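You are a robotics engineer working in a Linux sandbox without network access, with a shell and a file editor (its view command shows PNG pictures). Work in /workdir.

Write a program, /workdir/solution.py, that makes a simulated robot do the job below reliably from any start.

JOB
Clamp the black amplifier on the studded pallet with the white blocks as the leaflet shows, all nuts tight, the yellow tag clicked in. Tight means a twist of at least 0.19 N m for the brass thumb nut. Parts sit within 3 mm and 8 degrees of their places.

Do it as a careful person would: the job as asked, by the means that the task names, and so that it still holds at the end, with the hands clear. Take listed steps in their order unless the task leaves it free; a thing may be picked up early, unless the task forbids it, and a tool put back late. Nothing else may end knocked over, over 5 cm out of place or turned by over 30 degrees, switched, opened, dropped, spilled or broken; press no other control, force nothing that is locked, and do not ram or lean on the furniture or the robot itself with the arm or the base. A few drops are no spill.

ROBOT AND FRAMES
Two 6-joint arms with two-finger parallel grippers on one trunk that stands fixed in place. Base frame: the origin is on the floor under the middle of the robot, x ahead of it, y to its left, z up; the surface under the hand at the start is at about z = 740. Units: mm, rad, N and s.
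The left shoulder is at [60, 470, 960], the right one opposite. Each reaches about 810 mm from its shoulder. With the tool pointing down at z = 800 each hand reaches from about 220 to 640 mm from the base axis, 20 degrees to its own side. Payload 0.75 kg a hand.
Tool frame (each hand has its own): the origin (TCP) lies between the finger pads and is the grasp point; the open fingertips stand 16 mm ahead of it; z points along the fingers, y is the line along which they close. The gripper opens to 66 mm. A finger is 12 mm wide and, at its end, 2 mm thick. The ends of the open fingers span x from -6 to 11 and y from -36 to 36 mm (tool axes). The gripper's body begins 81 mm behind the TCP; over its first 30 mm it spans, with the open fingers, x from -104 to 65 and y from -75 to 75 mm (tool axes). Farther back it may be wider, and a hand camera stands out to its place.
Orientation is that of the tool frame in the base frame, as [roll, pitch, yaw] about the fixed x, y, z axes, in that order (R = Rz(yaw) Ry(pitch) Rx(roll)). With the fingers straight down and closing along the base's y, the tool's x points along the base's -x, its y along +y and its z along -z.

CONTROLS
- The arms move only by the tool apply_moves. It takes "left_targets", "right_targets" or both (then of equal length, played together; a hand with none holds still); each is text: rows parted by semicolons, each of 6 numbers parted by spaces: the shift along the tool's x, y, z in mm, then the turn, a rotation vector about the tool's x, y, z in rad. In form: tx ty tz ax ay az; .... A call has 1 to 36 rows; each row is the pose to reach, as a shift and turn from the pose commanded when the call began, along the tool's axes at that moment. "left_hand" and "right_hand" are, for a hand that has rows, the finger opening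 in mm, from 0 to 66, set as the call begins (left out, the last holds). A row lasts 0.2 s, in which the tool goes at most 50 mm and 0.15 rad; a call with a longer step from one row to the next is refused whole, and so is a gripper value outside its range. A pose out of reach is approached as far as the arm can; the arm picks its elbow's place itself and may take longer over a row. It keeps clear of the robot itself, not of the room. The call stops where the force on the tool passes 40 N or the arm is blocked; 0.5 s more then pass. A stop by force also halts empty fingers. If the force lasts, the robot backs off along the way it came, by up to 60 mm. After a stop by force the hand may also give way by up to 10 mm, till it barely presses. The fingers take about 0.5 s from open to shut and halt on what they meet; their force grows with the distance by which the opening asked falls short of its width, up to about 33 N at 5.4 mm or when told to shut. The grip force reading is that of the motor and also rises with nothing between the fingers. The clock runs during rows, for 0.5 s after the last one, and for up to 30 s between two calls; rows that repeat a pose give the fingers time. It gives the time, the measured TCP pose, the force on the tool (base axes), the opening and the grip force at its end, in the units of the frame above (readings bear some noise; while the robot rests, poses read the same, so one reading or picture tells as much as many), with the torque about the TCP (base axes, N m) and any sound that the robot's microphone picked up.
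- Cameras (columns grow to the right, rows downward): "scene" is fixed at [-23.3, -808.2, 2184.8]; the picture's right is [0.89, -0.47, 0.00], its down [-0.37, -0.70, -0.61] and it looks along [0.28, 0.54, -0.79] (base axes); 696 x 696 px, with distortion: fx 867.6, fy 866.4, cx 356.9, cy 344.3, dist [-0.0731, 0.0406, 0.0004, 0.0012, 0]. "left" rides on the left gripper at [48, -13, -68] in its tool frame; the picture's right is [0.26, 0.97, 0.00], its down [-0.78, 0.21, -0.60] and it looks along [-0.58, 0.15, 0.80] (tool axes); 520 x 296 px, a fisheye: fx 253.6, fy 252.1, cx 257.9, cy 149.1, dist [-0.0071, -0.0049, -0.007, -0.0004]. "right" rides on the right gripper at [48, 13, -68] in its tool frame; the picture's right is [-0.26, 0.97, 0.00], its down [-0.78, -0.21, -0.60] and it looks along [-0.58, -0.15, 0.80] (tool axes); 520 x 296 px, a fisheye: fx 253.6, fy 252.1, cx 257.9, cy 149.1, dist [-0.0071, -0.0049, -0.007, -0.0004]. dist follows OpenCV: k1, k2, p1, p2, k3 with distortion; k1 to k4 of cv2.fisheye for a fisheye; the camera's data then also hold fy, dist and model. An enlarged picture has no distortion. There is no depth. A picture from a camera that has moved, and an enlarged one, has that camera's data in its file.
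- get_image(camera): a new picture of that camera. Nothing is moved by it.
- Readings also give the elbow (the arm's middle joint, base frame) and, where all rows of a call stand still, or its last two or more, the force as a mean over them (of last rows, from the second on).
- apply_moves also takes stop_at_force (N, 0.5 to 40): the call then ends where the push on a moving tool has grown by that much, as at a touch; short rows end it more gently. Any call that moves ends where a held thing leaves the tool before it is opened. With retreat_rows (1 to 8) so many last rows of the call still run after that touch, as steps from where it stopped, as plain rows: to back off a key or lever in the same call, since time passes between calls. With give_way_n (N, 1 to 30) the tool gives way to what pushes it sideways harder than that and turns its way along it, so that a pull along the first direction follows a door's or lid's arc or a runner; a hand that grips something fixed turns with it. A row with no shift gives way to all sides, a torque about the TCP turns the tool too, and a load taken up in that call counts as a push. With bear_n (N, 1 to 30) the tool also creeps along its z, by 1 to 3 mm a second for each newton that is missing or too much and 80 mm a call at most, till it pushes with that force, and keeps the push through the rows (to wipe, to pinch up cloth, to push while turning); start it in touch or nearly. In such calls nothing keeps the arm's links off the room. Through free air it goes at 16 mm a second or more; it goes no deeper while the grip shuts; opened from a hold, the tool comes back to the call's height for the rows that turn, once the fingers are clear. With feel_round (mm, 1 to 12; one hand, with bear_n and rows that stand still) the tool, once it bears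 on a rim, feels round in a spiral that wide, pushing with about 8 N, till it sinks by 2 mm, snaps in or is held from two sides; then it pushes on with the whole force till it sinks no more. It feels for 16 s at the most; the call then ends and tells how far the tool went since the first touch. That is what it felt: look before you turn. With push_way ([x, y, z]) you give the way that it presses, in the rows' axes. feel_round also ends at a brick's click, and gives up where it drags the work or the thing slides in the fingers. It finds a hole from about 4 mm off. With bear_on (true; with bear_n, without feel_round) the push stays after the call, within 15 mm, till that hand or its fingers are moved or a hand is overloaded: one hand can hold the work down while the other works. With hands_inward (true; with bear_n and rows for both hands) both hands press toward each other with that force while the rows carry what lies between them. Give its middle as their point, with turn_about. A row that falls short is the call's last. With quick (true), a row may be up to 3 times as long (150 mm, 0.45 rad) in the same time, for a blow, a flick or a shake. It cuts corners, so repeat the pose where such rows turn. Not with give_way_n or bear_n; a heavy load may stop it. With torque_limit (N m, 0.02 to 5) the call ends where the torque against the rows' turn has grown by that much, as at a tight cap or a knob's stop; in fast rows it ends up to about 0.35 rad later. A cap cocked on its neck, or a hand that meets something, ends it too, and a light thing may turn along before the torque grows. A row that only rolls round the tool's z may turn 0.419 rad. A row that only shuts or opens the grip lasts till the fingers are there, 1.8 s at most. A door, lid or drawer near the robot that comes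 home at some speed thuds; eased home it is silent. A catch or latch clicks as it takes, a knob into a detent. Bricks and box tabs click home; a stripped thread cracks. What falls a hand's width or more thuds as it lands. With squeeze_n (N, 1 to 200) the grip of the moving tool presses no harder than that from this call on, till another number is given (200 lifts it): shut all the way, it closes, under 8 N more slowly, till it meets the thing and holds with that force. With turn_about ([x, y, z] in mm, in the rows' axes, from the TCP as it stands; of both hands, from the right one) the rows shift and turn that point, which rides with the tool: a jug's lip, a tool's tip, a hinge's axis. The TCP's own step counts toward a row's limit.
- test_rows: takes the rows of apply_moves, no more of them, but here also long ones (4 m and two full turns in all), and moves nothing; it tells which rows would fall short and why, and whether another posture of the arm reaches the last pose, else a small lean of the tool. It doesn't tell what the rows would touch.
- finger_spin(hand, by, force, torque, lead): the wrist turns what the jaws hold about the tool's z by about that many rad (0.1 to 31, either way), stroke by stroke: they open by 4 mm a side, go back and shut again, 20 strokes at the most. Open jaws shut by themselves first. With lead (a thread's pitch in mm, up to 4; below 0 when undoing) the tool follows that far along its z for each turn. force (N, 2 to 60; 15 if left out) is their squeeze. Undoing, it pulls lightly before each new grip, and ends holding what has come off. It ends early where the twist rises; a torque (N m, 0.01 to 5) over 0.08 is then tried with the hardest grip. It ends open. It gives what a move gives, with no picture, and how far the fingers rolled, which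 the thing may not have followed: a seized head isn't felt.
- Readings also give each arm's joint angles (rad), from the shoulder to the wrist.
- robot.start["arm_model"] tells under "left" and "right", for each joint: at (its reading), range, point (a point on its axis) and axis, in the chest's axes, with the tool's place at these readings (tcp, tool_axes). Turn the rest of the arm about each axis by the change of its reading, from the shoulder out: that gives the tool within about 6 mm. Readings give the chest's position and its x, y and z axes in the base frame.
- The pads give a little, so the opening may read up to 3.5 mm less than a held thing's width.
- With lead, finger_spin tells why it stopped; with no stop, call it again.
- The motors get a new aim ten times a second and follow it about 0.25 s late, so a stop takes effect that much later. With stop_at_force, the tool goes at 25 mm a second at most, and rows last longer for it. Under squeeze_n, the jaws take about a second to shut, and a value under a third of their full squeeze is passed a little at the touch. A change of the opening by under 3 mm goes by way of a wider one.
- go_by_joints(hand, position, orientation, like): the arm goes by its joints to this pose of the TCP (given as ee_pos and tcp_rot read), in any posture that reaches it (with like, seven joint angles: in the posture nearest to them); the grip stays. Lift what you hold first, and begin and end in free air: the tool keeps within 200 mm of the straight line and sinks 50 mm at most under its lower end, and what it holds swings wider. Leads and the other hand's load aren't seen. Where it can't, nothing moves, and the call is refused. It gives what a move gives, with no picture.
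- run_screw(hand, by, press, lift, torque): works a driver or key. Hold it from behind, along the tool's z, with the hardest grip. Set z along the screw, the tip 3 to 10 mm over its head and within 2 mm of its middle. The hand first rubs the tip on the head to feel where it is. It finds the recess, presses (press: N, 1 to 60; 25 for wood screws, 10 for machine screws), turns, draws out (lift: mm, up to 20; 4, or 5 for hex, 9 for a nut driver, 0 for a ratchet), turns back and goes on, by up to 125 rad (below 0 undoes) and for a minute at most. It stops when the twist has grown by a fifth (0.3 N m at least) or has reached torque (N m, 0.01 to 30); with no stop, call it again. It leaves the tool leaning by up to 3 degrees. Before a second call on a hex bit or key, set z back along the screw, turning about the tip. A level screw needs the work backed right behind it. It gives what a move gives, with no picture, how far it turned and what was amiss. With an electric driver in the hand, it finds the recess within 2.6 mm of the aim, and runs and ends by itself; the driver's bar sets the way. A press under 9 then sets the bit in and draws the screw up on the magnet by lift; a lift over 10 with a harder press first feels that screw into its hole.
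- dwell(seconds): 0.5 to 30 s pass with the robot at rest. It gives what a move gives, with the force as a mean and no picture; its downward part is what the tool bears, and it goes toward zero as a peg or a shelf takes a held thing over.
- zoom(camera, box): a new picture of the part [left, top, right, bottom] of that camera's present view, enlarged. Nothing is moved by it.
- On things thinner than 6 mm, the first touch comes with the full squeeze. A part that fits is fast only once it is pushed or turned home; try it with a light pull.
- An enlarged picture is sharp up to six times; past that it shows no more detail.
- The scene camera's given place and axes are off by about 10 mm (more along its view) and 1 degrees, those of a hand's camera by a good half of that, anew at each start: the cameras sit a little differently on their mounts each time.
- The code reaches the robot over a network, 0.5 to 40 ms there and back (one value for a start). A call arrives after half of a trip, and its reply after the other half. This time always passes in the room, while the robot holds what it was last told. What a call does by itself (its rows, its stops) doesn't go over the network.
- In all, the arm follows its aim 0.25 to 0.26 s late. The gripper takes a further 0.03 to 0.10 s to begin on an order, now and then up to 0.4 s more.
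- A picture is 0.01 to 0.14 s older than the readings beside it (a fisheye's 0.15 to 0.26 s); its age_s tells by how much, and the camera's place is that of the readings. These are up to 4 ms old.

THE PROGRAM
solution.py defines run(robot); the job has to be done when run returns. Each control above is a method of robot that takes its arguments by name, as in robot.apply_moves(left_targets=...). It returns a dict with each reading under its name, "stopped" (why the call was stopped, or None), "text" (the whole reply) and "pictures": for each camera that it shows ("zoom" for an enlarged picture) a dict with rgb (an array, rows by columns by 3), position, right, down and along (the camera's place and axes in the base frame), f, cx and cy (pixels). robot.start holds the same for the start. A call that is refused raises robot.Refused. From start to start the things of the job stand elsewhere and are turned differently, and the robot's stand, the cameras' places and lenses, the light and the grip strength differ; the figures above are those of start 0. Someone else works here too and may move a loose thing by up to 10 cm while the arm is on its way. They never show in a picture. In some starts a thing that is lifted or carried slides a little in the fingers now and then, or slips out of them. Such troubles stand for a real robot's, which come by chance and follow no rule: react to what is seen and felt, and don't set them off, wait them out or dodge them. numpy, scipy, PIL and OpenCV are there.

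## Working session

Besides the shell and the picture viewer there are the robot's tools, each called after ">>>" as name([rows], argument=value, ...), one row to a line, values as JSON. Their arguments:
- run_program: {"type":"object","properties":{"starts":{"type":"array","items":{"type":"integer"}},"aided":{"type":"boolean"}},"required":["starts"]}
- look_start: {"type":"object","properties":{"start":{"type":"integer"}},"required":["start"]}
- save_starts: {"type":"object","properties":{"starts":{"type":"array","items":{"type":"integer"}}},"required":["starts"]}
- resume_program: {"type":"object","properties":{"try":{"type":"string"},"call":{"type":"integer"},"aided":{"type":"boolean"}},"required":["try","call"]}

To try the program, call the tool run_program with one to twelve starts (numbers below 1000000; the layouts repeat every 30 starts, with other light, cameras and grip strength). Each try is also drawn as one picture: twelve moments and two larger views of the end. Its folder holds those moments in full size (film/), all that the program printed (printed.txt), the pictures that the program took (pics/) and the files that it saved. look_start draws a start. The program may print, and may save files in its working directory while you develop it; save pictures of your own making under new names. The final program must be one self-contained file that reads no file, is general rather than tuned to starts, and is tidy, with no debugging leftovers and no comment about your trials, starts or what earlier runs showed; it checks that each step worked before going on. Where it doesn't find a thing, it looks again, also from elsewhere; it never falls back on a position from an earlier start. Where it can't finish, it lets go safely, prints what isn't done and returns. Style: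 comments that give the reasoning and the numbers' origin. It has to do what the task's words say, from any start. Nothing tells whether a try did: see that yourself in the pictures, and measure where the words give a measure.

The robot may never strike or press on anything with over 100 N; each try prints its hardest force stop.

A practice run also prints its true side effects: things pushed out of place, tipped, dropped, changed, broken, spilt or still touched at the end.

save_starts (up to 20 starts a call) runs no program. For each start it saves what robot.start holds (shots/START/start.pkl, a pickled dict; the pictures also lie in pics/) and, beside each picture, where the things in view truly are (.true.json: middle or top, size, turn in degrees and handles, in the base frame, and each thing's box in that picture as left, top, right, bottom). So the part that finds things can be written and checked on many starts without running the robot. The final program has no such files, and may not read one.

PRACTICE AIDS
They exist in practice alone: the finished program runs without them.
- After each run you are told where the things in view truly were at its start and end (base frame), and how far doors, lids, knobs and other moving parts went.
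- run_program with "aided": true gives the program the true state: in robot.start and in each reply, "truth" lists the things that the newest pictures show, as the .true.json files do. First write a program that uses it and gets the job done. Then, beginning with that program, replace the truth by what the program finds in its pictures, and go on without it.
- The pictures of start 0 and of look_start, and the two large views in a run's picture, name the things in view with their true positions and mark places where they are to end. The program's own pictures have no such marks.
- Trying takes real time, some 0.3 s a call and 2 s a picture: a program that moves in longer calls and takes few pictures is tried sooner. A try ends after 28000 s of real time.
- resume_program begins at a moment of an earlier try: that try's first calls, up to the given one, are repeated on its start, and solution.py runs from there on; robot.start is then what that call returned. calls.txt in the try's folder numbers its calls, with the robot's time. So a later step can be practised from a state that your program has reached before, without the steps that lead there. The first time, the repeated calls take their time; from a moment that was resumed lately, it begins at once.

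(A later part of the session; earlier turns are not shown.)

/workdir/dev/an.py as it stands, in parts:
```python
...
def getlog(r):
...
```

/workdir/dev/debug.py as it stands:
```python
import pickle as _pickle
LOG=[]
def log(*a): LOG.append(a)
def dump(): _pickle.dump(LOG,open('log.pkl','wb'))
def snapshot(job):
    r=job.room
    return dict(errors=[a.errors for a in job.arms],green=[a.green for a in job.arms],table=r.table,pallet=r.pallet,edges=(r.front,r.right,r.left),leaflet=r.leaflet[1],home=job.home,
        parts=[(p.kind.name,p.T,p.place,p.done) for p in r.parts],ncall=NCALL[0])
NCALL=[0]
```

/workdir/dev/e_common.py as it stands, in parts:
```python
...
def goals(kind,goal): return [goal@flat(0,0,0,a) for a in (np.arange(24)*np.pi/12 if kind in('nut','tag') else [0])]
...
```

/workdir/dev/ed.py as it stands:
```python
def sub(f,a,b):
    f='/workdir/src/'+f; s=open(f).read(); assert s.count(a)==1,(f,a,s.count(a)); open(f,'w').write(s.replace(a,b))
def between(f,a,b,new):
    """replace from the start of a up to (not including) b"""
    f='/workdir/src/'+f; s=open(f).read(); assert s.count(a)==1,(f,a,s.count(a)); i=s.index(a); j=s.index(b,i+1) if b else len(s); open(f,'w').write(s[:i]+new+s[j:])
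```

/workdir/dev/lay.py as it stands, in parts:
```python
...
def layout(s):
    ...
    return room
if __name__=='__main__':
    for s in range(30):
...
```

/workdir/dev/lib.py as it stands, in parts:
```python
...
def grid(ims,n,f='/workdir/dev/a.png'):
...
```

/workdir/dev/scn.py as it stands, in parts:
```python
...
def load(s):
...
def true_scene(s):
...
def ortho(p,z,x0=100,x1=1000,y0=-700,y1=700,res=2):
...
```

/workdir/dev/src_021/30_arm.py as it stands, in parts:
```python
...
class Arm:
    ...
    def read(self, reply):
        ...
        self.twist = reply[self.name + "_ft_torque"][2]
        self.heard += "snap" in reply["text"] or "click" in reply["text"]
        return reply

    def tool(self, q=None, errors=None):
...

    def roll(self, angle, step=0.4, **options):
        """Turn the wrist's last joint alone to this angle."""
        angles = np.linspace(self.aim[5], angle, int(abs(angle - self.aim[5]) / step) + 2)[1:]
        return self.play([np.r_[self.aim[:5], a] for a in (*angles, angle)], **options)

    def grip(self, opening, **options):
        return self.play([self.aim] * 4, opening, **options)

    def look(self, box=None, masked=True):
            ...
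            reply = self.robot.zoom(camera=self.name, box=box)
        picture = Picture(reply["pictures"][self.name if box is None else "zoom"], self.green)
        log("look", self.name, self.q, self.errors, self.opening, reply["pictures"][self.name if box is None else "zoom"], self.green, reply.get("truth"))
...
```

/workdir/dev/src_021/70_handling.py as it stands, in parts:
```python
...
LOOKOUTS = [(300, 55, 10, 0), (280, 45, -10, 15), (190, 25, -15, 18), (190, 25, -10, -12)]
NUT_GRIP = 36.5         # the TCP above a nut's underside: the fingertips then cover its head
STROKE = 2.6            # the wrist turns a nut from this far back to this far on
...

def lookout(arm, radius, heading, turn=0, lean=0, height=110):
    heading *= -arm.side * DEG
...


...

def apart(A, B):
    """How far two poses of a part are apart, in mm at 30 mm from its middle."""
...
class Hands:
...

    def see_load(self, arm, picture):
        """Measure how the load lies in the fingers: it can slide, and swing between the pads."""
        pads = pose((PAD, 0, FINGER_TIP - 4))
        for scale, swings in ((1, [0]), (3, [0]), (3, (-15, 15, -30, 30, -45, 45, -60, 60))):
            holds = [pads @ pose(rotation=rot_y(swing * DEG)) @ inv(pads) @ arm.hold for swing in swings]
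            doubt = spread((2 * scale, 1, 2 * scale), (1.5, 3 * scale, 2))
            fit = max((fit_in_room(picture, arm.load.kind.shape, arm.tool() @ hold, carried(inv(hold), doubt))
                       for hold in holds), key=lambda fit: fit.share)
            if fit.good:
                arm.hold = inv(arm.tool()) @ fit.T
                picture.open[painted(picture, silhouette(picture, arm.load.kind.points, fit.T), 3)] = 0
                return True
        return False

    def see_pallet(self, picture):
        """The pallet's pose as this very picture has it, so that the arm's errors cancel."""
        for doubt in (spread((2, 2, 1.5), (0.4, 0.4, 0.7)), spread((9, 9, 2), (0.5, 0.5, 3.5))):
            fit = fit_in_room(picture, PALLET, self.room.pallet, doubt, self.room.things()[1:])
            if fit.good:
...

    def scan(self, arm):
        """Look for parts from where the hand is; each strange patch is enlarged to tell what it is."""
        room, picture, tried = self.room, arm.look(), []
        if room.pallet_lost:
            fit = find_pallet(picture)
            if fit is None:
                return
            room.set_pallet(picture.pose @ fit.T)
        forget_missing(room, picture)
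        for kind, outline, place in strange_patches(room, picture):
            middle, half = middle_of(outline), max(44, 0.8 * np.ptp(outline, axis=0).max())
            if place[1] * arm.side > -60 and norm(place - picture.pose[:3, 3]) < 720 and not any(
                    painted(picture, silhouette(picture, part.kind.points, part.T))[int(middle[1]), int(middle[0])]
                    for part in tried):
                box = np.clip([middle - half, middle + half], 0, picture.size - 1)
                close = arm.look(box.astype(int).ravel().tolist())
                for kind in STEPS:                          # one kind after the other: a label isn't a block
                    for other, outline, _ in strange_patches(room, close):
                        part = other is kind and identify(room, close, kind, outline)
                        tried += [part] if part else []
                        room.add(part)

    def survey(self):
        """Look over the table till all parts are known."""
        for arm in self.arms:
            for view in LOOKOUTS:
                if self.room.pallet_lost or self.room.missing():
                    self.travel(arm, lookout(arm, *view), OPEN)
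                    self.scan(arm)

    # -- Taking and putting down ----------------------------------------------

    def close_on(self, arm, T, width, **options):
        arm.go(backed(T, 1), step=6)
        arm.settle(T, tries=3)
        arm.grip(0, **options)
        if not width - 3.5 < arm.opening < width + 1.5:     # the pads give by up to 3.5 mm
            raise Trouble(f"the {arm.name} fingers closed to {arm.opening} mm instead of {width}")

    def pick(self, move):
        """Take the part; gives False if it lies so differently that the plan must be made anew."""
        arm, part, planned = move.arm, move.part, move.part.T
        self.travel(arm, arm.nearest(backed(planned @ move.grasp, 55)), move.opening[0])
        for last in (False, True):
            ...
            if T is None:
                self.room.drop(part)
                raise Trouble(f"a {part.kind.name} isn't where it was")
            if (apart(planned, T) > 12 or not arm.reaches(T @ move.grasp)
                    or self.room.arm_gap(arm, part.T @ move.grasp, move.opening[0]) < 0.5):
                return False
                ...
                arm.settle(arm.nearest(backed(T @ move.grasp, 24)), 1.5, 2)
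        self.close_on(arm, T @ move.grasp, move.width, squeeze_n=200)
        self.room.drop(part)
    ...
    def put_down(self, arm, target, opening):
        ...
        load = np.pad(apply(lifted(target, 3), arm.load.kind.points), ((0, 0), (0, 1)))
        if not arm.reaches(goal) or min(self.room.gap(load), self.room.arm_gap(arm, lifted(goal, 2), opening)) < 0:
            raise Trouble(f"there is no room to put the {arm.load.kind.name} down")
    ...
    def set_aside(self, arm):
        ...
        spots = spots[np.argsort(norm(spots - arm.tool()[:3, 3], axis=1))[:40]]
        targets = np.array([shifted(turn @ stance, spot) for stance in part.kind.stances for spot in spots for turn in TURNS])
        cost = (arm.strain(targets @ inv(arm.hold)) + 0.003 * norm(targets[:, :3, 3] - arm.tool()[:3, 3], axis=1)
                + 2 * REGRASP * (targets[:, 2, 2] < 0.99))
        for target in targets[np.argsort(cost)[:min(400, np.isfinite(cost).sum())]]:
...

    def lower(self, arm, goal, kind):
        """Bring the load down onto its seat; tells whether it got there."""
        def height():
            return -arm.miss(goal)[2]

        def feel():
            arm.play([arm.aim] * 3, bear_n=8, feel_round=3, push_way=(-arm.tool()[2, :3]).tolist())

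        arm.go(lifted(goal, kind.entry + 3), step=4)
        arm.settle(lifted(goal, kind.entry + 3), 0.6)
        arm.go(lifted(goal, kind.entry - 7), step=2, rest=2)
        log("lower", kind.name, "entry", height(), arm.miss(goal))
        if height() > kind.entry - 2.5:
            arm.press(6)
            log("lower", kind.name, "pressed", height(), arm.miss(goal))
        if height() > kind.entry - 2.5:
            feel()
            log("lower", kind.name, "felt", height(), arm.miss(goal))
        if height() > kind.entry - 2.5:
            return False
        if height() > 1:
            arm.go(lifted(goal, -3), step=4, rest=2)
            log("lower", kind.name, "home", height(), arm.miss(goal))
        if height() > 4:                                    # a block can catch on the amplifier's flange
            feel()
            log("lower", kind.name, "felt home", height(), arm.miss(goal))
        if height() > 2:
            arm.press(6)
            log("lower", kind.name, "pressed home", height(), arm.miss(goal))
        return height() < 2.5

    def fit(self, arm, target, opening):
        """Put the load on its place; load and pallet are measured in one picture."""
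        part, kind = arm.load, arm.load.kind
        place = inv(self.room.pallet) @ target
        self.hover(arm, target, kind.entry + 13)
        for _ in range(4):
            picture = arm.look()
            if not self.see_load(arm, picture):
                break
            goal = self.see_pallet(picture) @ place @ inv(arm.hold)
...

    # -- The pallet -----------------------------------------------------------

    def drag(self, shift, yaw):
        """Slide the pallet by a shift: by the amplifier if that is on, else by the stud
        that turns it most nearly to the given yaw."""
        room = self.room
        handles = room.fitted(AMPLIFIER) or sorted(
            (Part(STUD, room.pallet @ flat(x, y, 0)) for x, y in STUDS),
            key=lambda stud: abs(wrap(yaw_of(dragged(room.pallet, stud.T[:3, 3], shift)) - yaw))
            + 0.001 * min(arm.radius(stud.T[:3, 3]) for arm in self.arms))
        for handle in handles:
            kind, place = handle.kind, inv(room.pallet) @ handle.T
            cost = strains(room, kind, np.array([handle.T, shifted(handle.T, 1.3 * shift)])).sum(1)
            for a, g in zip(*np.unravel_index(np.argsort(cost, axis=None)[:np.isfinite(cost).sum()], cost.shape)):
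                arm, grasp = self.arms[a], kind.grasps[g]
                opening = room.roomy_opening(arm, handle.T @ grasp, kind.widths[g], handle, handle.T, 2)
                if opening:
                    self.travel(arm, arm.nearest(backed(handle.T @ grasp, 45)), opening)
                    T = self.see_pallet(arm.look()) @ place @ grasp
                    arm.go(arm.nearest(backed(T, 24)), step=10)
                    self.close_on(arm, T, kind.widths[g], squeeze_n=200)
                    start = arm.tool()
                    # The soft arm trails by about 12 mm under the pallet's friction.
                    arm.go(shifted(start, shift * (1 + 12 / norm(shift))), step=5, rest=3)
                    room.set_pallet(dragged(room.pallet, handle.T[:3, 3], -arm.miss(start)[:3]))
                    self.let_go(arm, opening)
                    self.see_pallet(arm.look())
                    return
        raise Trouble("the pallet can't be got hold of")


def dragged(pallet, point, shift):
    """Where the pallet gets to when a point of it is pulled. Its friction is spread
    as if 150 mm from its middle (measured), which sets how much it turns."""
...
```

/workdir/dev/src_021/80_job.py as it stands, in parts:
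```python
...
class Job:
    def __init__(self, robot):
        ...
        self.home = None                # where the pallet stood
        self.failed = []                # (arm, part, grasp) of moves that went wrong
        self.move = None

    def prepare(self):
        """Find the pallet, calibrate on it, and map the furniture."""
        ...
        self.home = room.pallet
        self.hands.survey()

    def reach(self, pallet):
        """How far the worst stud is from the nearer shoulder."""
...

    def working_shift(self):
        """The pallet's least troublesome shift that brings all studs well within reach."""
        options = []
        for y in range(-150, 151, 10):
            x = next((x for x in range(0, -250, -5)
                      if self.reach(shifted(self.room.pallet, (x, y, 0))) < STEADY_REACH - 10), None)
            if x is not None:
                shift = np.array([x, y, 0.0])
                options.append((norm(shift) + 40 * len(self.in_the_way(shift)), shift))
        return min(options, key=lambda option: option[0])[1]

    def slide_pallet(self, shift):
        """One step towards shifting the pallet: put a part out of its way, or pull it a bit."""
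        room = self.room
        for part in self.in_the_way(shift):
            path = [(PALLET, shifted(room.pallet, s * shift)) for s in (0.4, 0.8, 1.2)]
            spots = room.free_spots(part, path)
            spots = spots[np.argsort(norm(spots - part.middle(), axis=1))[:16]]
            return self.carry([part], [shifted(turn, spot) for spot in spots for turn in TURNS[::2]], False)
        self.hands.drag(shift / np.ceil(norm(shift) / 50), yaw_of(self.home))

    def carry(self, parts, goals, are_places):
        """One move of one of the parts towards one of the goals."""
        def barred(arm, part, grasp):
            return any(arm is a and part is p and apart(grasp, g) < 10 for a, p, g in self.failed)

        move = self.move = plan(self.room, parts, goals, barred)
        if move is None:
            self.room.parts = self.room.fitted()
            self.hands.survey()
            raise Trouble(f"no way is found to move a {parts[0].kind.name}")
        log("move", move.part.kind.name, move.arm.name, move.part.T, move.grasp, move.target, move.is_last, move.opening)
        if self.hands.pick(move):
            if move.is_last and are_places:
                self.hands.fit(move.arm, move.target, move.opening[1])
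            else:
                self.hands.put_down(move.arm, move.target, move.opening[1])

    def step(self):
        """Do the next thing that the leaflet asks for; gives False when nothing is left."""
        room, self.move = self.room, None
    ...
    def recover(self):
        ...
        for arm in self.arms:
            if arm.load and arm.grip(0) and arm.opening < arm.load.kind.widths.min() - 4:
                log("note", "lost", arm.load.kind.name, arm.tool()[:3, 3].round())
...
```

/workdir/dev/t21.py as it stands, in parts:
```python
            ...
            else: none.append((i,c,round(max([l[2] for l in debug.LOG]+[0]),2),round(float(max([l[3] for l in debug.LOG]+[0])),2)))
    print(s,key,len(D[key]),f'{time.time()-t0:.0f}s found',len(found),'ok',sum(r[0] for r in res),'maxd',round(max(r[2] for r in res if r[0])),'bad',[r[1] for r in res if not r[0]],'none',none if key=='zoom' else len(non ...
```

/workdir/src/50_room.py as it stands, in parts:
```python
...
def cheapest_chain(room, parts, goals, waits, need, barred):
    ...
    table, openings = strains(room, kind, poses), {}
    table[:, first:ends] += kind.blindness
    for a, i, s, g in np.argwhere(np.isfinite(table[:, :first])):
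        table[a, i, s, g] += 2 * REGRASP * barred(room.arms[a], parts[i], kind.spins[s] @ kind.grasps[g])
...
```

```bash
cd /workdir/dev; cat > /tmp/e.py <<'EOF'
from ed import *
f='70_handling.py'
between(f,"NUT_GRIP = 36.5","def lookout",'''NUT_GRIP = 36.3         # the TCP above a nut's underside: the fingertips then cover its head
NUT_OPENING = 35        # the fingers then pass the amplifier as they turn back
STROKE = 2.6            # the wrist turns a nut from this far back to this far on
TIGHT = 0.22            # N m: the 0.19 asked for and some spare; the stop comes a little late too


''')
between(f,"    def see_load","    def see_pallet",'''    def see_load(self, arm, picture):
        """Measure how the load lies in the fingers: it can slide, and swing between the pads."""
        pads, best = pose((PAD, 0, FINGER_TIP - 4)), None
        for scale, swing in ((1, 0), (3, 0), (2, -15), (2, 15), (2, -30), (2, 30), (2, -45), (2, 45)):
            hold = pads @ pose(rotation=rot_y(swing * DEG)) @ inv(pads) @ arm.hold
            doubt = carried(inv(hold), spread((2 * scale, 1, 2 * scale), (1.5, 3 * scale, 2)))
            fit = fit_in_room(picture, arm.load.kind.shape, arm.tool() @ hold, doubt)
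            if best is None or fit.share > best.share + 0.06 and fit.merit > best.merit and (fit.sure or swing == 0):
                best = fit
            if best.share > 0.82:
                break
        log("note", "load", round(best.share, 2), (step_of(arm.tool() @ arm.hold) * 0 + step_of(inv(arm.hold) @ inv(arm.tool()) @ best.T) / [1, 1, 1, DEG, DEG, DEG]).round().astype(int).tolist())
        if best.good:
            arm.hold = inv(arm.tool()) @ best.T
            picture.open[painted(picture, silhouette(picture, arm.load.kind.points, best.T), 3)] = 0
        return best.good

''')
between(f,"    def scan(self, arm):","    # -- Taking and putting down",'''    def scan(self, arm):
        """Look for parts from where the hand is; each strange patch is enlarged to tell what it is."""
        room, picture = self.room, arm.look()
        if room.pallet_lost:
            fit = find_pallet(picture)
            if fit is None:
                return
            room.set_pallet(picture.pose @ fit.T)
        forget_missing(room, picture)
        for kind, outline, place in strange_patches(room, picture):
            middle, half = middle_of(outline), max(44, 0.8 * np.ptp(outline, axis=0).max())
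            is_near = norm(place - picture.pose[:3, 3]) < (720 if place[1] * arm.side > -60 else 350)
            is_new = not any(cv2.pointPolygonTest(silhouette(picture, part.kind.points, part.T), middle, False) > 0
                             for part in room.loose())
            if is_near and is_new and room.missing():
                box = np.clip([middle - half, middle + half], 0, picture.size - 1)
                close = arm.look(box.astype(int).ravel().tolist())
                for kind in STEPS:                          # one kind after the other: a label isn't a block
                    for other, outline, _ in strange_patches(room, close):
                        room.add(other is kind and identify(room, close, kind, outline))

    def view_of(self, point, distance, roll):
        """The arm and the pose, if there are any, that show a point just ahead of the open fingers."""
        views = [(arm, pointing(point, arm.heading(point), lean, roll) @ pose((20, 0, -distance)))
                 for arm, lean in itertools.product(self.arms, (0, 0.3, 0.6))]
        return sorted(((arm, T) for arm, T in views
                       if arm.reaches(T) and self.room.arm_gap(arm, T, hand_balls(OPEN)) > 15),
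                      key=lambda view: view[0].strain(view[1]))[:1]

    def search(self):
        """Look for what is missing: where it was last seen, from afar, then closely all over the table."""
        room = self.room
        first = [] if room.lost_at is None else [((*room.lost_at[:2], room.table), 170, roll) for roll in (0, 2.4)]
        last = [(room.pallet[:3, 3], 170, roll) for roll in (1.4, -1.4)] + [
            ((x, y, room.table), 190, 0) for y in np.linspace(room.right + 90, room.left - 90, 5)
            for x in (room.front + 100, 580)]
        first, last = ([view for aim in aims for view in self.view_of(*aim)] for aims in (first, last))
        for arm, T in first + [(arm, lookout(arm, *view)) for arm in self.arms for view in LOOKOUTS] + last:
            if room.pallet_lost or room.missing():
                self.travel(arm, T, OPEN)
                self.scan(arm)
        room.lost_at = None

''')
sub(f,"""    def close_on(self, arm, T, width, **options):""","""    def close_on(self, arm, T, width):""")
sub(f,"arm.grip(0, **options)","arm.grip(0)")
sub(f,"backed(planned @ move.grasp, 55)), move.opening[0])","backed(planned @ move.grasp, 55)), move.openings[0])")
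sub(f,"""                self.room.drop(part)
                raise Trouble(f"a {part.kind.name} isn't""","""                self.room.lose(part)
                raise Trouble(f"a {part.kind.name} isn't""")
sub(f,"self.room.arm_gap(arm, part.T @ move.grasp, move.opening[0])","self.room.arm_gap(arm, part.T @ move.grasp, hand_balls(move.openings[0]))")
sub(f,"move.width, squeeze_n=200)","move.width)")
sub(f,"self.room.arm_gap(arm, lifted(goal, 2), opening)","self.room.arm_gap(arm, lifted(goal, 2), hand_balls(opening))")
sub(f,"""        targets = np.array([shifted(turn @ stance, spot) for stance in part.kind.stances for spot in spots for turn in TURNS])
""","""        targets = (np.array(lying_at(part.kind, part.kind.stances, spots))[:, None] @ part.kind.spins).reshape(-1, 4, 4)
""")
sub(f,"""                + 2 * REGRASP * (targets[:, 2, 2] < 0.99))""","""                + 2 * REGRASP * (targets[:, 2, 2] < 0.99) + 0.5 * np.array([room.ground(T[:3, 3]) > room.table for T in targets]))""")
between(f,"    def lower(self","    # -- The pallet ---",'''    def lower(self, arm, goal, kind):
        """Bring the load down onto its seat; tells whether it got there."""
        def height():
            return -arm.miss(goal)[2]

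        def feel():
            arm.play([arm.aim] * 3, bear_n=8, feel_round=3, push_way=(-arm.tool()[2, :3]).tolist())

        arm.go(lifted(goal, kind.entry + 3), step=4)
        arm.settle(lifted(goal, kind.entry + 3), 0.6)
        arm.go(lifted(goal, kind.entry - 7), step=2, rest=2)
        log("lower", kind.name, "entry", height(), arm.miss(goal))
        if height() > kind.entry - 2.5:
            arm.press(6)
            log("lower", kind.name, "pressed", height(), arm.miss(goal))
        if height() > kind.entry - 2.5:
            feel()
            log("lower", kind.name, "felt", height(), arm.miss(goal))
        if height() > kind.entry - 2.5:
            return False
        if height() > 1:
            arm.go(lifted(goal, -3), step=4, rest=2)
            log("lower", kind.name, "home", height(), arm.miss(goal))
        if height() > 4 and kind is BLOCK:
            self.clear_flange(arm, goal)
            log("lower", kind.name, "cam", height(), arm.miss(goal))
        if height() > 4:
            feel()
            log("lower", kind.name, "felt home", height(), arm.miss(goal))
        if height() > 2:
            arm.press(6)
            log("lower", kind.name, "pressed home", height(), arm.miss(goal))
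        return height() < 2.5

    def clear_flange(self, arm, goal):
        """The amplifier has 1 mm of play to either side, and a block passes its flange by
        only 0.5 mm. Turned by 12.5 degrees each way on its stud, the block's lip pushes
        the amplifier back to the middle; then the block is rocked down past the flange."""
        stud = goal @ arm.hold @ flat(0, BLOCK_HOLE, 0)
        path = [(0, 14), (6, 14), (10, 14), (12.5, 14), (0, 14), (-6, 14), (-10, 14), (-12.5, 14),
                (-3, 13), (-3, 7), (0, 6), (2.5, 6), (0, -3)]
        arm.go(*(stud @ flat(0, 0, height, turn * DEG) @ inv(stud) @ goal for turn, height in path), step=4, rest=2)

    def fit(self, arm, target, opening):
        """Put the load on its place; load and pallet are measured in one picture."""
        room, part, kind = self.room, arm.load, arm.load.kind
        place = inv(room.pallet) @ target
        self.hover(arm, target, kind.entry + 13)
        for _ in range(4):
            picture = arm.look()
            if not self.see_load(arm, picture):
                break
            goal = self.see_pallet(picture) @ place @ inv(arm.hold)
            if not arm.reaches(goal) or room.arm_gap(arm, lifted(goal, 1.5), hand_balls(opening)) < -1.5:
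                break
            above = arm.nearest(lifted(goal, kind.entry + 13))
            if norm(arm.miss(above)[:2]) < 8 and norm(arm.miss(above)[3:]) < 0.08:
                heard = arm.heard
                if self.lower(arm, goal, kind):
                    part.done = self.click(arm, heard) if kind is TAG else kind is not NUT
                    self.let_go(arm, opening)
                    part.place = place
                    return self.check_fitted(arm, part)
                arm.go(lifted(arm.tool(), kind.entry + 13 + arm.miss(goal)[2]), step=5)
                arm.set_aim()
            arm.go(above, step=8, rest=4)
        raise Trouble(f"the {kind.name} doesn't go into its place")

    def check_fitted(self, arm, part):
        """Look whether the part sits as it should, from other sides too if need be."""
        room = self.room
        for other, T in [(arm, None)] + [view for roll in (1.4, -1.4, 0)
                                         for view in self.view_of(part.middle(), 75, roll)]:
            if T is not None:
                self.travel(other, T, OPEN)
            picture = other.look()
            seat = self.see_pallet(picture) @ part.place
            fit = fit_in_room(picture, part.kind.shape, seat, spread((1, 1, 1.5), (1.5, 1.5, 3)), room.things(part))
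            log("fitted", part.kind.name, step_of(inv(seat) @ fit.T), fit.share)
            if fit.good and sits(part.kind, seat, fit.T):
                return
        room.lose(part)
        raise Trouble(f"a {part.kind.name} doesn't sit right")

    # -- Making fast ------------------------------------------------------------

    def click(self, arm, heard):
        """Press down harder and harder till the tag snaps, which takes about 7 N."""
        for force in (8, 12, 16, 22):
            if arm.heard == heard:
                arm.press(force)
                log("note", "click", force, arm.heard - heard, arm.tool()[2, 3].round(1))
        return arm.heard > heard

    def push_in(self, tag):
        """Press a tag that lies in its ring with the shut fingers. If it is as far down
        as it goes and makes no sound, it has snapped before."""
        for arm, above in self.view_of(tag.middle(), 75, 0):
            self.travel(arm, above, OPEN)
            top = self.see_pallet(arm.look()) @ apply(tag.place, TAG_TOP * UP).tolist().__add__([1])
            T = pose(top[:3], above[:3, :3]) @ pose((-PAD, 0, -FINGER_TIP))
            arm.go(backed(T, 20), opening=0, step=10)
            arm.go(lifted(T, 6), step=4)
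            arm.settle(lifted(T, 6))
            arm.go(T, step=2)
            tag.done = self.click(arm, arm.heard) or arm.miss(T)[2] > -1.5
            self.let_go(arm, 0)
            self.check_fitted(arm, tag)
        if not tag.done:
            raise Trouble("the tag doesn't click in")

    def grip_nut(self, arm, nut, ahead):
        """Take hold of a nut on its stud, so far ahead of the wrist's axis along the pads."""
        picture = arm.look()
        T = self.see_pallet(picture) @ nut.place
        fit = fit_in_room(picture, NUT.shape, T, spread((0.7, 0.7, 0.7), 0.3), self.room.things(nut))
        log("note", "nut", round(fit.share, 2), (inv(T) @ fit.T)[:3, 3].round(1).tolist())
        self.close_on(arm, over_nut(arm, fit.T if fit.good else T) @ pose((-ahead, 0, 0)), NUT.widths[0])

    def tighten(self, nut):
        """Run a nut down by long strokes of the wrist till it meets its block, then tighten it by
        short slow ones. Fingers that slip round a nut soon work their way off it, so all end by torque."""
        arm = min(self.arms, key=lambda arm: arm.radius(nut.middle()))
        self.travel(arm, lifted(over_nut(arm, nut.T), 25), NUT_OPENING)
        stops = 0
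        for _ in range(16):                                 # 7 turns take 9 strokes
            if nut.seated:
                self.grip_nut(arm, nut, 2)
                stopped = arm.roll(0.7 - STROKE, 0.07, torque_limit=TIGHT)["stopped"]
                # Weak fingers may slip before the stop; the reading holds up to 0.07 of friction.
                stops += bool(stopped) or arm.twist > TIGHT + 0.07
                nut.seated = bool(stopped) or arm.twist > 0.15
            else:
                self.grip_nut(arm, nut, 0)
                speed = 0.4 if nut.place[2, 3] > BLOCK_TOP + 1.6 else 0.25
                stopped = arm.roll(STROKE, speed, torque_limit=0.08)["stopped"]
                nut.seated = bool(stopped) or nut.place[2, 3] < BLOCK_TOP + 0.1
            log("stroke", nut.place[2, 3], nut.seated, arm.twist, arm.q[5], arm.opening, arm.reply["stopped"])
            if arm.opening < NUT.widths[0] - 3.5:
                raise Trouble("the fingers have slipped off a nut")
            sunk = (arm.q[5] + STROKE) / (2 * np.pi)        # the thread's pitch is 1 mm
            nut.place = lifted(nut.place, -min(sunk, nut.place[2, 3] - BLOCK_TOP))
            if stops == 2:
                nut.done = True
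                self.let_go(arm, NUT_OPENING)
                return self.check_fitted(arm, nut)
            arm.relax()
            arm.grip(NUT_OPENING)
            arm.set_aim()
            arm.roll(-STROKE, rest=3)
        raise Trouble("a nut doesn't get tight")

''')
sub(f,"""            top = self.see_pallet(arm.look()) @ apply(tag.place, TAG_TOP * UP).tolist().__add__([1])
            T = pose(top[:3], above[:3, :3])""","""            top = apply(self.see_pallet(arm.look()) @ tag.place, TAG_TOP * UP)
            T = pose(top, above[:3, :3])""")
sub(f,"def apart(A, B):",'''def over_nut(arm, T):
    """The tool's pose at the start of a stroke on a nut at T."""
    return pointing(T[:3, 3] + NUT_GRIP * UP, arm.heading(T[:3, 3]), 0, -STROKE)


def apart(A, B):''')
between(f,"    def drag(self","def dragged(",'''    def drag(self, shift, yaw):
        """Slide the pallet by a shift: by the amplifier once that is clamped, else by the
        free stud that turns it most nearly to the given yaw."""
        room = self.room
        studs = [Part(STUD, room.pallet @ flat(*place[:2, 3], 0)) for place in room.free_places(NUT)]
        studs.sort(key=lambda stud: abs(wrap(yaw_of(dragged(room.pallet, stud.T[:3, 3], shift)) - yaw))
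                   + 0.001 * min(arm.radius(stud.T[:3, 3]) for arm in self.arms))
        is_clamped = sum(nut.done for nut in room.fitted(NUT)) >= 2
        for handle in is_clamped * room.fitted(AMPLIFIER) + studs:
            kind, place = handle.kind, inv(room.pallet) @ handle.T
            cost = strains(room, kind, np.array([handle.T, shifted(handle.T, 1.3 * shift)])).sum(1)
            for a, s, g in sorted(np.argwhere(np.isfinite(cost)), key=lambda index: cost[tuple(index)]):
                arm, grasp = self.arms[a], kind.spins[s] @ kind.grasps[g]
                opening = room.roomy_opening(arm, handle.T @ grasp, kind.widths[g], handle, handle.T, 2)
                end = shifted(handle.T @ grasp, 1.3 * shift)
                if opening and room.arm_gap(arm, lifted(end, 0), GRIPPER) > 0:
                    self.travel(arm, arm.nearest(backed(handle.T @ grasp, 45)), opening)
                    T = self.see_pallet(arm.look()) @ place @ grasp
                    arm.go(arm.nearest(backed(T, 24)), step=10)
                    self.close_on(arm, T, kind.widths[g])
                    start = arm.tool()
                    # The soft arm trails by about 12 mm under the pallet's friction.
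                    arm.go(shifted(start, shift * (1 + 12 / norm(shift))), step=5, rest=3)
                    room.set_pallet(dragged(room.pallet, handle.T[:3, 3], -arm.miss(start)[:3]))
                    self.let_go(arm, opening)
                    self.see_pallet(arm.look())
                    return
        raise Trouble("the pallet can't be got hold of")


''')
sub(f,"lifted(end, 0), GRIPPER","end, GRIPPER")
f='30_arm.py'
sub(f,"""    def roll(self, angle, step=0.4, **options):""","""    def roll(self, angle, step=0.4, rest=1, **options):""")
sub(f,"for a in (*angles, angle)]","for a in (*angles, *[angle] * rest)]")
sub(f,"""    def grip(self, opening, **options):
        return self.play([self.aim] * 4, opening, **options)""","""    def grip(self, opening):
        return self.play([self.aim] * 4, opening)""")
sub(f,"""        self.heard += "snap" in reply["text"] or "click" in reply["text"]
        return reply
""","""        return self.listen(reply)

    def listen(self, reply):
        self.heard += "snap" in reply["text"] or "click" in reply["text"]
        return reply
""")
sub(f,"""        picture = Picture(reply["pictures"]""","""        picture = Picture(self.listen(reply)["pictures"]""")
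EOF
PYTHONPATH=. python /tmp/e.py; python - <<'EOF'
from an import *
import collections,re
c=collections.Counter()
for s in (32,33,34,35,36,37):
    L,d=getlog(f'021_start{s}')
    for l in L:
        if l[0]=='play':
            for x in l[5]['text'].split('\n'):
                if not x.startswith(('left_','right_','chest','clock')): c[re.sub(r'[-\d.]+','#',x)[:230]]+=1
for k,v in c.most_common(30): print(v,k)
EOF
```

```text
2940 right joints allow a turn about the tool's z of: [#, #]
1459 left joints allow a turn about the tool's z of: [#, #]
168 hardest press of base, trunk or arm so far: # N
168 stops so far: #
28 stopped in row # (right hand): the torque grew by the amount asked; the commanded pose is now the measured one
27 right hand out of reach, approached as far as the arm can: row # (row #: the arm would meet the robot's body; short by # mm and # rad)
15 the right tool went since the first touch: [#, #, #]
14 the right wrist leant on something, up to # N
10 stopped in row # (left hand): the torque grew by the amount asked; the commanded pose is now the measured one
9 stopped in row # (right hand): the held thing left the tool; the commanded pose is now the measured one
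5 the left tool went since the first touch: [#, #, #]
5 stopped in row # (right hand): it sank and bears again, or is held from two sides; the commanded pose is now the measured one
5 right hand out of reach, approached as far as the arm can: row #, #, # (row #: the arm would meet the robot's body; short by # mm and # rad)
4 stopped in row # (left hand): it sank and bears again, or is held from two sides; the commanded pose is now the measured one
1 right hand out of reach, approached as far as the arm can: row # (row #: joint # at its end (# is at the shoulder); short by # mm and # rad)
1 stopped in row # (right hand): the arm was blocked (hand on the robot's body); the commanded pose is now the measured one
```

```bash
cd /workdir/dev; cat > /tmp/e.py <<'EOF'
from ed import *
f='80_job.py'
sub(f,"self.hands.survey()\n\n    def reach","self.hands.search()\n\n    def reach")
sub(f,"""        self.move = None

    def prepare""","""        self.move = None                # the move in hand

    def prepare""")
between(f,"    def working_shift",None,'''    def working_shift(self):
        """The pallet's least troublesome shift that brings all studs well within reach,
        but no nearer to the robot's body than a hand has room for."""
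        options = []
        for y in range(-150, 151, 10):
            for x in range(0, -250, -5):
                shift = np.array([x, y, 0.0])
                pallet = shifted(self.room.pallet, shift)
                if self.reach(pallet) < STEADY_REACH - 10:
                    options.append((norm(shift) + 40 * len(self.in_the_way(shift)) + 3 * max(0, 355 - pallet[0, 3]), shift))
                    break
        return min(options, key=lambda option: option[0])[1]

    def slide_pallet(self, shift):
        """One step towards shifting the pallet: put a part out of its way, or pull it a bit."""
        room = self.room
        for part in self.in_the_way(shift):
            path = [(PALLET, shifted(room.pallet, s * shift)) for s in (0.4, 0.8, 1.2)]
            spots = room.free_spots(part, path)
            spots = spots[np.argsort(norm(spots - part.middle(), axis=1))[:16]]
            return self.carry([part], lying_at(part.kind, part.kind.stances[:1], spots), False)
        self.hands.drag(shift / np.ceil(norm(shift) / 50), yaw_of(self.home))

    def carry(self, parts, goals, are_places):
        """One move of one of the parts towards one of the goals."""
        def barred(arm, part, grasp):
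            return any(arm is move.arm and part is move.part and apart(grasp, move.grasp) < 10 for move in self.failed)

        move = self.move = plan(self.room, parts, goals, barred)
        if move is None:
            for part in parts:
                self.room.lose(part)
            raise Trouble(f"no way is found to move a {parts[0].kind.name}")
        log("move", move.part.kind.name, move.arm.name, move.part.T, move.grasp, move.target, move.is_last, move.openings)
        if self.hands.pick(move):
            if move.is_last and are_places:
                self.hands.fit(move.arm, move.target, move.openings[1])
            else:
                self.hands.put_down(move.arm, move.target, move.openings[1])

    def step(self):
        """Do the next thing that the leaflet asks for; gives False when nothing is left."""
        room, hands = self.room, self.hands
        slack = next((part for part in room.fitted() if not part.done), None)
        kind = slack.kind if slack else next((kind for kind in STEPS if room.free_places(kind)), None)
        holder = next((arm for arm in self.arms if arm.load), None)
        if holder:
            hands.set_aside(holder)
        elif room.pallet_lost or room.lost_at is not None:
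            hands.search()
            if room.pallet_lost:
                raise Trouble("the pallet isn't found")
        elif kind and not slack and not room.loose(kind):
            hands.search()
            if room.free_places(kind) and not room.loose(kind):
                raise Trouble(f"no {kind.name} is found")
        elif kind not in (TAG, None) and self.reach(room.pallet) > STEADY_REACH + 8 * bool(room.fitted()):
            self.slide_pallet(self.working_shift())
        elif slack:
            (hands.tighten if kind is NUT else hands.push_in)(slack)
        elif kind:
            self.carry(room.loose(kind), [room.pallet @ place for place in room.free_places(kind)], True)
        elif norm(self.home[:2, 3] - room.pallet[:2, 3]) > 30:
            shift = self.home[:3, 3] - room.pallet[:3, 3]
            self.slide_pallet(shift * (1 - 12 / norm(shift)))
        else:
            return False
        return True

    def recover(self):
        """After a step has gone wrong: note what has slipped away, and free the empty hands."""
        if self.move:
            self.failed.append(self.move)
        for arm in self.arms:
            if arm.load and arm.grip(0) and arm.opening < arm.load.kind.widths.min() - 4:
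                log("note", "lost", arm.load.kind.name, arm.tool()[:3, 3].round())
                arm.load, self.room.lost_at = None, arm.tool()[:3, 3]
            if arm.load is None and arm.tool()[2, 3] < self.room.table + 110:
                self.hands.let_go(arm, np.clip(arm.opening + 14, NUT_OPENING, OPEN))

    def run(self):
        self.prepare()
        troubles, shaken = 0, False
        for _ in range(120):
            try:
                if shaken:
                    shaken = False
                    self.recover()
                self.move = None
                log("step", self.arms[0].reply["clock"], self.arms[1].reply["clock"], snapshot(self))
                if troubles > 6 or max(arm.reply["clock"] for arm in self.arms) > 2000 or not self.step():
                    break
            except Trouble as trouble:
                print("Trouble:", trouble)
                log("trouble", str(trouble))
                troubles, shaken = troubles + 1, True
        for arm in self.arms:
            self.hands.park(arm)


def run(robot):
    Job(robot).run()
''')
sub(f,"# (arm, part, grasp) of moves that went wrong","# the moves that went wrong")
EOF
PYTHONPATH=. python /tmp/e.py
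cat > sim.py <<'EOF'
# offline run of the job's logic with perfect hands
from lay import *
FEET={10:(709,-9,1),11:(727,78,3),12:(652,-3,-1),13:(700,-99,0),16:(703,105,-6),22:(712,-69,6),9:(697,39,1),14:(709,-180,-5)}
class Fake:
    def __init__(s,room): s.room=room; s.out=''
    def pick(s,m):
        s.m=m; s.out+=f" {m.part.kind.name.split()[-1][0]}{m.arm.name[0].upper()}{180-tilt_of(m.part.T@m.grasp)/DEG:.0f}/{180-tilt_of(m.target@m.grasp)/DEG:.0f}"; return True
    def fit(s,arm,t,o): s.m.part.T=t; s.m.part.place=inv(s.room.pallet)@t; s.m.part.done=True
    def put_down(s,arm,t,o): s.m.part.T=s.room.laid(s.m.part.kind,t); s.out+='>'+('p' if s.room.ground(t[:3,3])>741 else '')
    def drag(s,shift,yaw): s.room.set_pallet(shifted(s.room.pallet,shift)); s.out+=f" D{shift[:2].round().astype(int).tolist()}"
    def search(s): raise SystemExit
def job(s):
    room=layout(s)
    if s in FEET: room.set_leaflet(flat(*FEET[s][:2],740,FEET[s][2]*DEG))
    if room.leaflet is None:
        x=max(p.T[0,3] for p in room.parts if abs(p.T[1,3]-room.right-390)<230)+60; room.set_leaflet(flat(x,room.right+390,740))
    J=Job.__new__(Job); J.room=room; J.arms=room.arms; J.hands=Fake(room); J.home=room.pallet; J.failed=[]; J.move=None
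    return J
def go(J):
    for n in range(40):
        before=list(J.room.parts)
        try:
            if not J.step(): return True
        except Trouble as t:
            J.hands.out+=f" !!{t} {[p.T[:2,3].round().tolist() for p in before if p not in J.room.parts]} pal {J.room.pallet[:2,3].round()}"; J.room.parts=before; J.room.lost_at=None; return False
        except SystemExit: J.hands.out+=' MISSING'; return False
if __name__=='__main__':
  for s in [int(a) for a in sys.argv[1:]] or range(30):
    J=job(s); t0=time.time(); go(J); print(s,f'{time.time()-t0:.0f}s',J.hands.out,flush=True)
EOF
(python sim.py $(seq 0 14) > /tmp/a.txt 2>&1 &) ; python sim.py $(seq 15 29) > /tmp/b.txt 2>&1; sleep 20; cat /tmp/a.txt /tmp/b.txt
```

```text
0 3s  rL0/0 rL0/0 aL8/8 bR8/8 bL30/30 bR15/15> bL0/0 bR22/22> bL0/0 nR8/8 nR22/22 nR30/30 nL30/30 tL8/8
1 5s  D[-30, -10] rL0/0 rL15/15 aL8/8 bR0/0 bR0/0 bR8/8 bR22/22>p bL0/0 nR0/0 nR0/0 nR22/22 nR30/30 tL22/22 D[19, 6]
2 3s  rL0/0 rL15/15 aL0/0 bR0/0 bR0/0 bR8/8 bR15/15>p bL0/0 nR0/0 nR0/0 nR15/15 nR22/22 tL15/15
3 5s  rL0/0 rL0/0> rR15/15 aL22/22 bR0/0 bR0/0 bR8/8 bR15/15> bL8/8 nR0/0 nR0/0 nR8/8 nR0/0 tR15/15
4 3s  rL0/0>p rR0/0 rL0/0> rR15/15 aL0/0> aR30/30 bR0/0 bR0/0 bR8/8 bR8/8 nR0/0 nR0/0 nR0/0 nR8/8 tL0/0> tR8/8
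5 4s  D[-20, 10] rL0/0 rL15/15 aL8/8 bR15/15 bR0/0> bL15/15 bR0/0> bL15/15 bR0/0> bL8/8 nR8/8 nL22/22 nR30/30 nR0/0> nL8/8 tL0/0
6 9s  D[-25, 10] D[-25, 10] rL0/0 rL22/22 aL8/8 bR0/0 bR0/0> bL22/22 bR0/0> bL15/15 bR0/0> bL15/15> bL0/0 nR8/8 nR15/15 nR22/22 nR52/52 tL22/22 D[39, -16]
7 4s  D[-30, 0] D[-30, 0] rL0/0 rL15/15 aL0/0 bR0/0 bR8/8 bR8/8 bR15/15>p bL0/0 nR0/0 nR0/0 nR8/8 nL45/45 tL15/15 D[48, 0]
8 5s  D[-30, 0] rL0/0 rL0/0> rL15/15 aL0/0 bR0/0 bR8/8 bR8/8 bR15/15>p bL0/0 nR8/8 nR22/22 nR38/38 nL45/45 tL15/15
9 5s  D[-20, 20] rL0/0 rL15/15> rL15/15 aL8/8 bR15/15 bR0/0> bL0/0 bR0/0> bL0/0 bR22/22> bL8/8 nR15/15 nR30/30 nR30/30 nL52/52 tL22/22
10 2s  D[-25, 30] rL0/0 !!no way is found to move a blue rest [[618.0, 148.0]] pal [389.  84.]
11 6s  D[-38, 0] D[-40, 0] D[-40, 0] rL0/0 rL15/15 aL0/0 bR0/0 bR8/8 bR8/8 bR45/45> bR15/15>p bL0/0 nR0/0 nR0/0 nR15/15 nR45/45 tL15/15 D[35, 0] D[35, 0] D[35, 0]
12 1s  rL0/0 !!no way is found to move a blue rest [[594.0, 66.0]] pal [365.  91.]
13 6s  rL0/0> bR0/0> D[-42, 10] D[-42, 10] D[-40, 10] rL0/0 rL15/15 aL8/8 bR0/0 bR8/8 bR8/8 bR0/0>p bL8/8 nR0/0 nR0/0 nR8/8 nR15/15 tL22/22 D[38, -9] D[38, -9] D[38, -9]
14 3s  D[-35, -20] rL0/0 rL0/0>p rR0/0 aL38/38> aL15/15 bR0/0 bR0/0 bR8/8 bR30/30> bL8/8 nR0/0 nR0/0 nR0/0 nR45/45 tR30/30 D[25, 14]
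15 4s  D[-35, -5] D[-30, -10] rL0/0 rL0/0>p rR0/0 aL8/8 bR0/0 bR0/0 bR8/8 bR8/8 nR0/0 nR0/0 nR15/15 nR38/38 tR22/22 D[27, 6] D[27, 6]
16 9s  rL0/0> bR0/0> nR0/0> D[-45, -7] D[-48, -5] D[-45, -10] rL0/0 rL15/15 aL0/0 bR0/0 bR8/8 bR8/8> bR0/0 !!no way is found to move a white block [[642.0, -234.0]] pal [385.  -3.]
17 4s  D[-22, -15] D[-15, -20] rL0/0 rL0/0> rR15/15 aL22/22 bR0/0 bR0/0 bR8/8 bR8/8 nR0/0 nR0/0 nR8/8 nR8/8 tL0/0> tR15/15 D[29, 27]
18 6s  rL0/0 rL0/0 aL8/8 bR0/0 bR0/0> bL8/8 bR22/22> bL8/8 bR30/30> bL8/8 nR0/0 nR15/15 nR22/22 nR30/30 tL0/0
19 7s  D[-20, -20] rL0/0 rR38/38>p rR0/0 aL15/15 bR0/0 bR0/0 bR22/22> bL8/8 bR8/8>p bR8/8 nR0/0 nR0/0 nR8/8 nR8/8 tR22/22
20 4s  D[-25, -10] rL0/0 rL15/15 aL0/0 bR0/0 bR0/0 bR8/8 bR15/15>p bL0/0 nR0/0 nR0/0 nR8/8 nR22/22 tL15/15
21 5s  rL0/0 rL0/0 aL8/8 bR8/8 bR0/0> bL8/8 bR15/15> bL8/8 bR30/30> bL8/8 nR8/8 nR22/22 nL30/30 nR30/30 tL0/0
22 6s  bL0/0> D[-45, 0] D[-45, 0] D[-45, 0] rL0/0 rL15/15 aL8/8 bL0/0 bR8/8 bR8/8 bR0/0> bL22/22 nR0/0 nR0/0 nR8/8 nR22/22 tL22/22 D[41, 0] D[41, 0] D[41, 0]
23 6s  D[-22, -20] D[-10, -30] rL0/0> rR15/15 rL8/8> rR15/15 aL22/22 bR0/0 bR0/0 bR15/15 bR15/15> bR0/0 nR0/0 nR0/0 nR15/15 nL38/38 tR30/30 D[26, 40]
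24 5s  D[-20, -20] rL0/0 rL8/8 aL8/8 bR8/8 bR8/8 bR22/22 bR22/22>p bL0/0 nR0/0 nR0/0 nR8/8 nR15/15 tR38/38
25 4s  D[-15, 10] rL0/0 rL15/15 aL0/0 bR0/0 bR8/8 bR15/15> bR0/0 bR30/30>p bL0/0 nR0/0 nR0/0 nR30/30 nR38/38 tL15/15
26 5s  rL0/0 rL15/15 aL8/8 bR0/0 bR0/0 bR0/0 bR15/15>p bL8/8 nR0/0 nL22/22 nR22/22 nR22/22 tL15/15
27 4s  rL0/0 rL8/8> rR15/15 aL22/22 bR8/8 bR0/0 bR8/8 bR15/15> bR8/8 nR0/0 nR0/0 nR0/0 nR15/15 tL8/8> tR8/8
28 5s  D[-38, 5] D[-45, 0] rL0/0 rL0/0> rL15/15 aL8/8 bR0/0 bR8/8 bR8/8 bR22/22>p bL0/0 nR0/0 nR0/0 nR8/8 nR22/22 tL8/8 D[35, -2] D[35, -2]
29 7s  rL0/0 rL0/0 aL8/8 bR0/0> bL8/8 bR8/8> bR8/8 bR15/15> bL8/8 bR15/15> bL8/8 nR8/8 nL15/15 nR30/30 nR0/0> nL8/8 tL15/15
```

```bash
cd /workdir/dev; PYTHONPATH=. python - <<'EOF'
from ed import *
sub('50_room.py',"    table[:, first:ends] += kind.blindness\n","    table[:, first:ends] = 3 * table[:, first:ends] + kind.blindness     # fitting needs the steadiest hand\n")
EOF
cat > t42.py <<'EOF'
from sim import *
ims=[]
for s in (10,12,16):
    J=job(s); go(J); room=J.room
    kind=next(k for k in STEPS if room.free_places(k)); part=room.loose(kind)[0]
    print(s,part.T[:3,3],yaw_of(part.T)/DEG, room.right, room.front)
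    t=strains(room,kind,part.T[None]); out=[]
    for a,i,sp,g in np.argwhere(np.isfinite(t)):
        arm=room.arms[a]; T=part.T@kind.spins[sp]@kind.grasps[g]; op=min(66,kind.widths[g]+10)
        some=np.r_[moved_balls(T,hand_balls(op)),link_balls(arm,T)]
        f=[(sh.distance(apply(inv(U),some[:,:3]))-some[:,3]).min() for sh,U in room.furniture()]
        out.append((round(room.arm_gap(arm,T,hand_balls(op),part),1),arm.name,kind.widths[g],round(180-tilt_of(T)/DEG),np.round(f),round((some[:,2]-some[:,3]).min()-740,1),bool(room.roomy_opening(arm,T,kind.widths[g],part,part.T,1))))
    for o in sorted(out,key=lambda o:-o[0])[:6]: print('   ',o)
    p,tr=true_scene(s); im=ortho(p,745,150,900,-520,520,2); ims.append(im)
grid(ims,3)
EOF
python t42.py
```

```text
10 [618. 148. 740.] 133.0 -340 248
    (np.float64(11.8), 'left', np.int64(8), 15, array([ 77., 411.,  90.]), np.float64(10.8), False)
    (np.float64(11.8), 'left', np.int64(8), 15, array([ 77., 395.,  90.]), np.float64(10.8), False)
    (np.float64(11.3), 'left', np.int64(8), 22, array([ 77., 419.,  90.]), np.float64(10.3), False)
    (np.float64(11.3), 'left', np.int64(8), 22, array([ 77., 411.,  90.]), np.float64(10.3), False)
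    (np.float64(11.3), 'left', np.int64(8), 22, array([ 77., 466.,  51.]), np.float64(10.3), False)
    (np.float64(11.3), 'left', np.int64(8), 22, array([ 77., 454.,  51.]), np.float64(10.3), False)
12 [594.  66. 740.] -174.0 -390 198
    (np.float64(11.3), 'left', np.int64(8), 22, array([ 77., 402.,  54.]), np.float64(10.3), False)
    (np.float64(11.3), 'left', np.int64(8), 22, array([ 77., 404.,  54.]), np.float64(10.3), False)
    (np.float64(10.8), 'left', np.int64(8), 30, array([ 77., 399.,  55.]), np.float64(9.8), False)
    (np.float64(10.8), 'left', np.int64(8), 30, array([ 77., 401.,  55.]), np.float64(9.8), False)
    (np.float64(10.4), 'left', np.int64(8), 38, array([ 77., 398.,  55.]), np.float64(9.4), False)
    (np.float64(10.1), 'left', np.int64(8), 45, array([ 77., 396.,  56.]), np.float64(9.1), False)
16 [ 642. -234.  740.] 35.0 -340 248
    (np.float64(-14.9), 'right', np.int64(26), 15, array([ 77.,  -5., 105.]), np.float64(10.8), False)
    (np.float64(-15.6), 'right', np.int64(26), 15, array([ 77.,  -6., 117.]), np.float64(10.8), False)
    (np.float64(-20.4), 'right', np.int64(26), 22, array([ 77., -10., 119.]), np.float64(10.2), False)
    (np.float64(-23.1), 'right', np.int64(26), 22, array([ 77., -13., 120.]), np.float64(10.2), False)
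    (np.float64(-32.6), 'right', np.int64(26), 30, array([ 77., -23., 120.]), np.float64(9.8), False)
    (np.float64(-35.1), 'right', np.int64(26), 30, array([ 77., -25., 120.]), np.float64(9.8), False)
```

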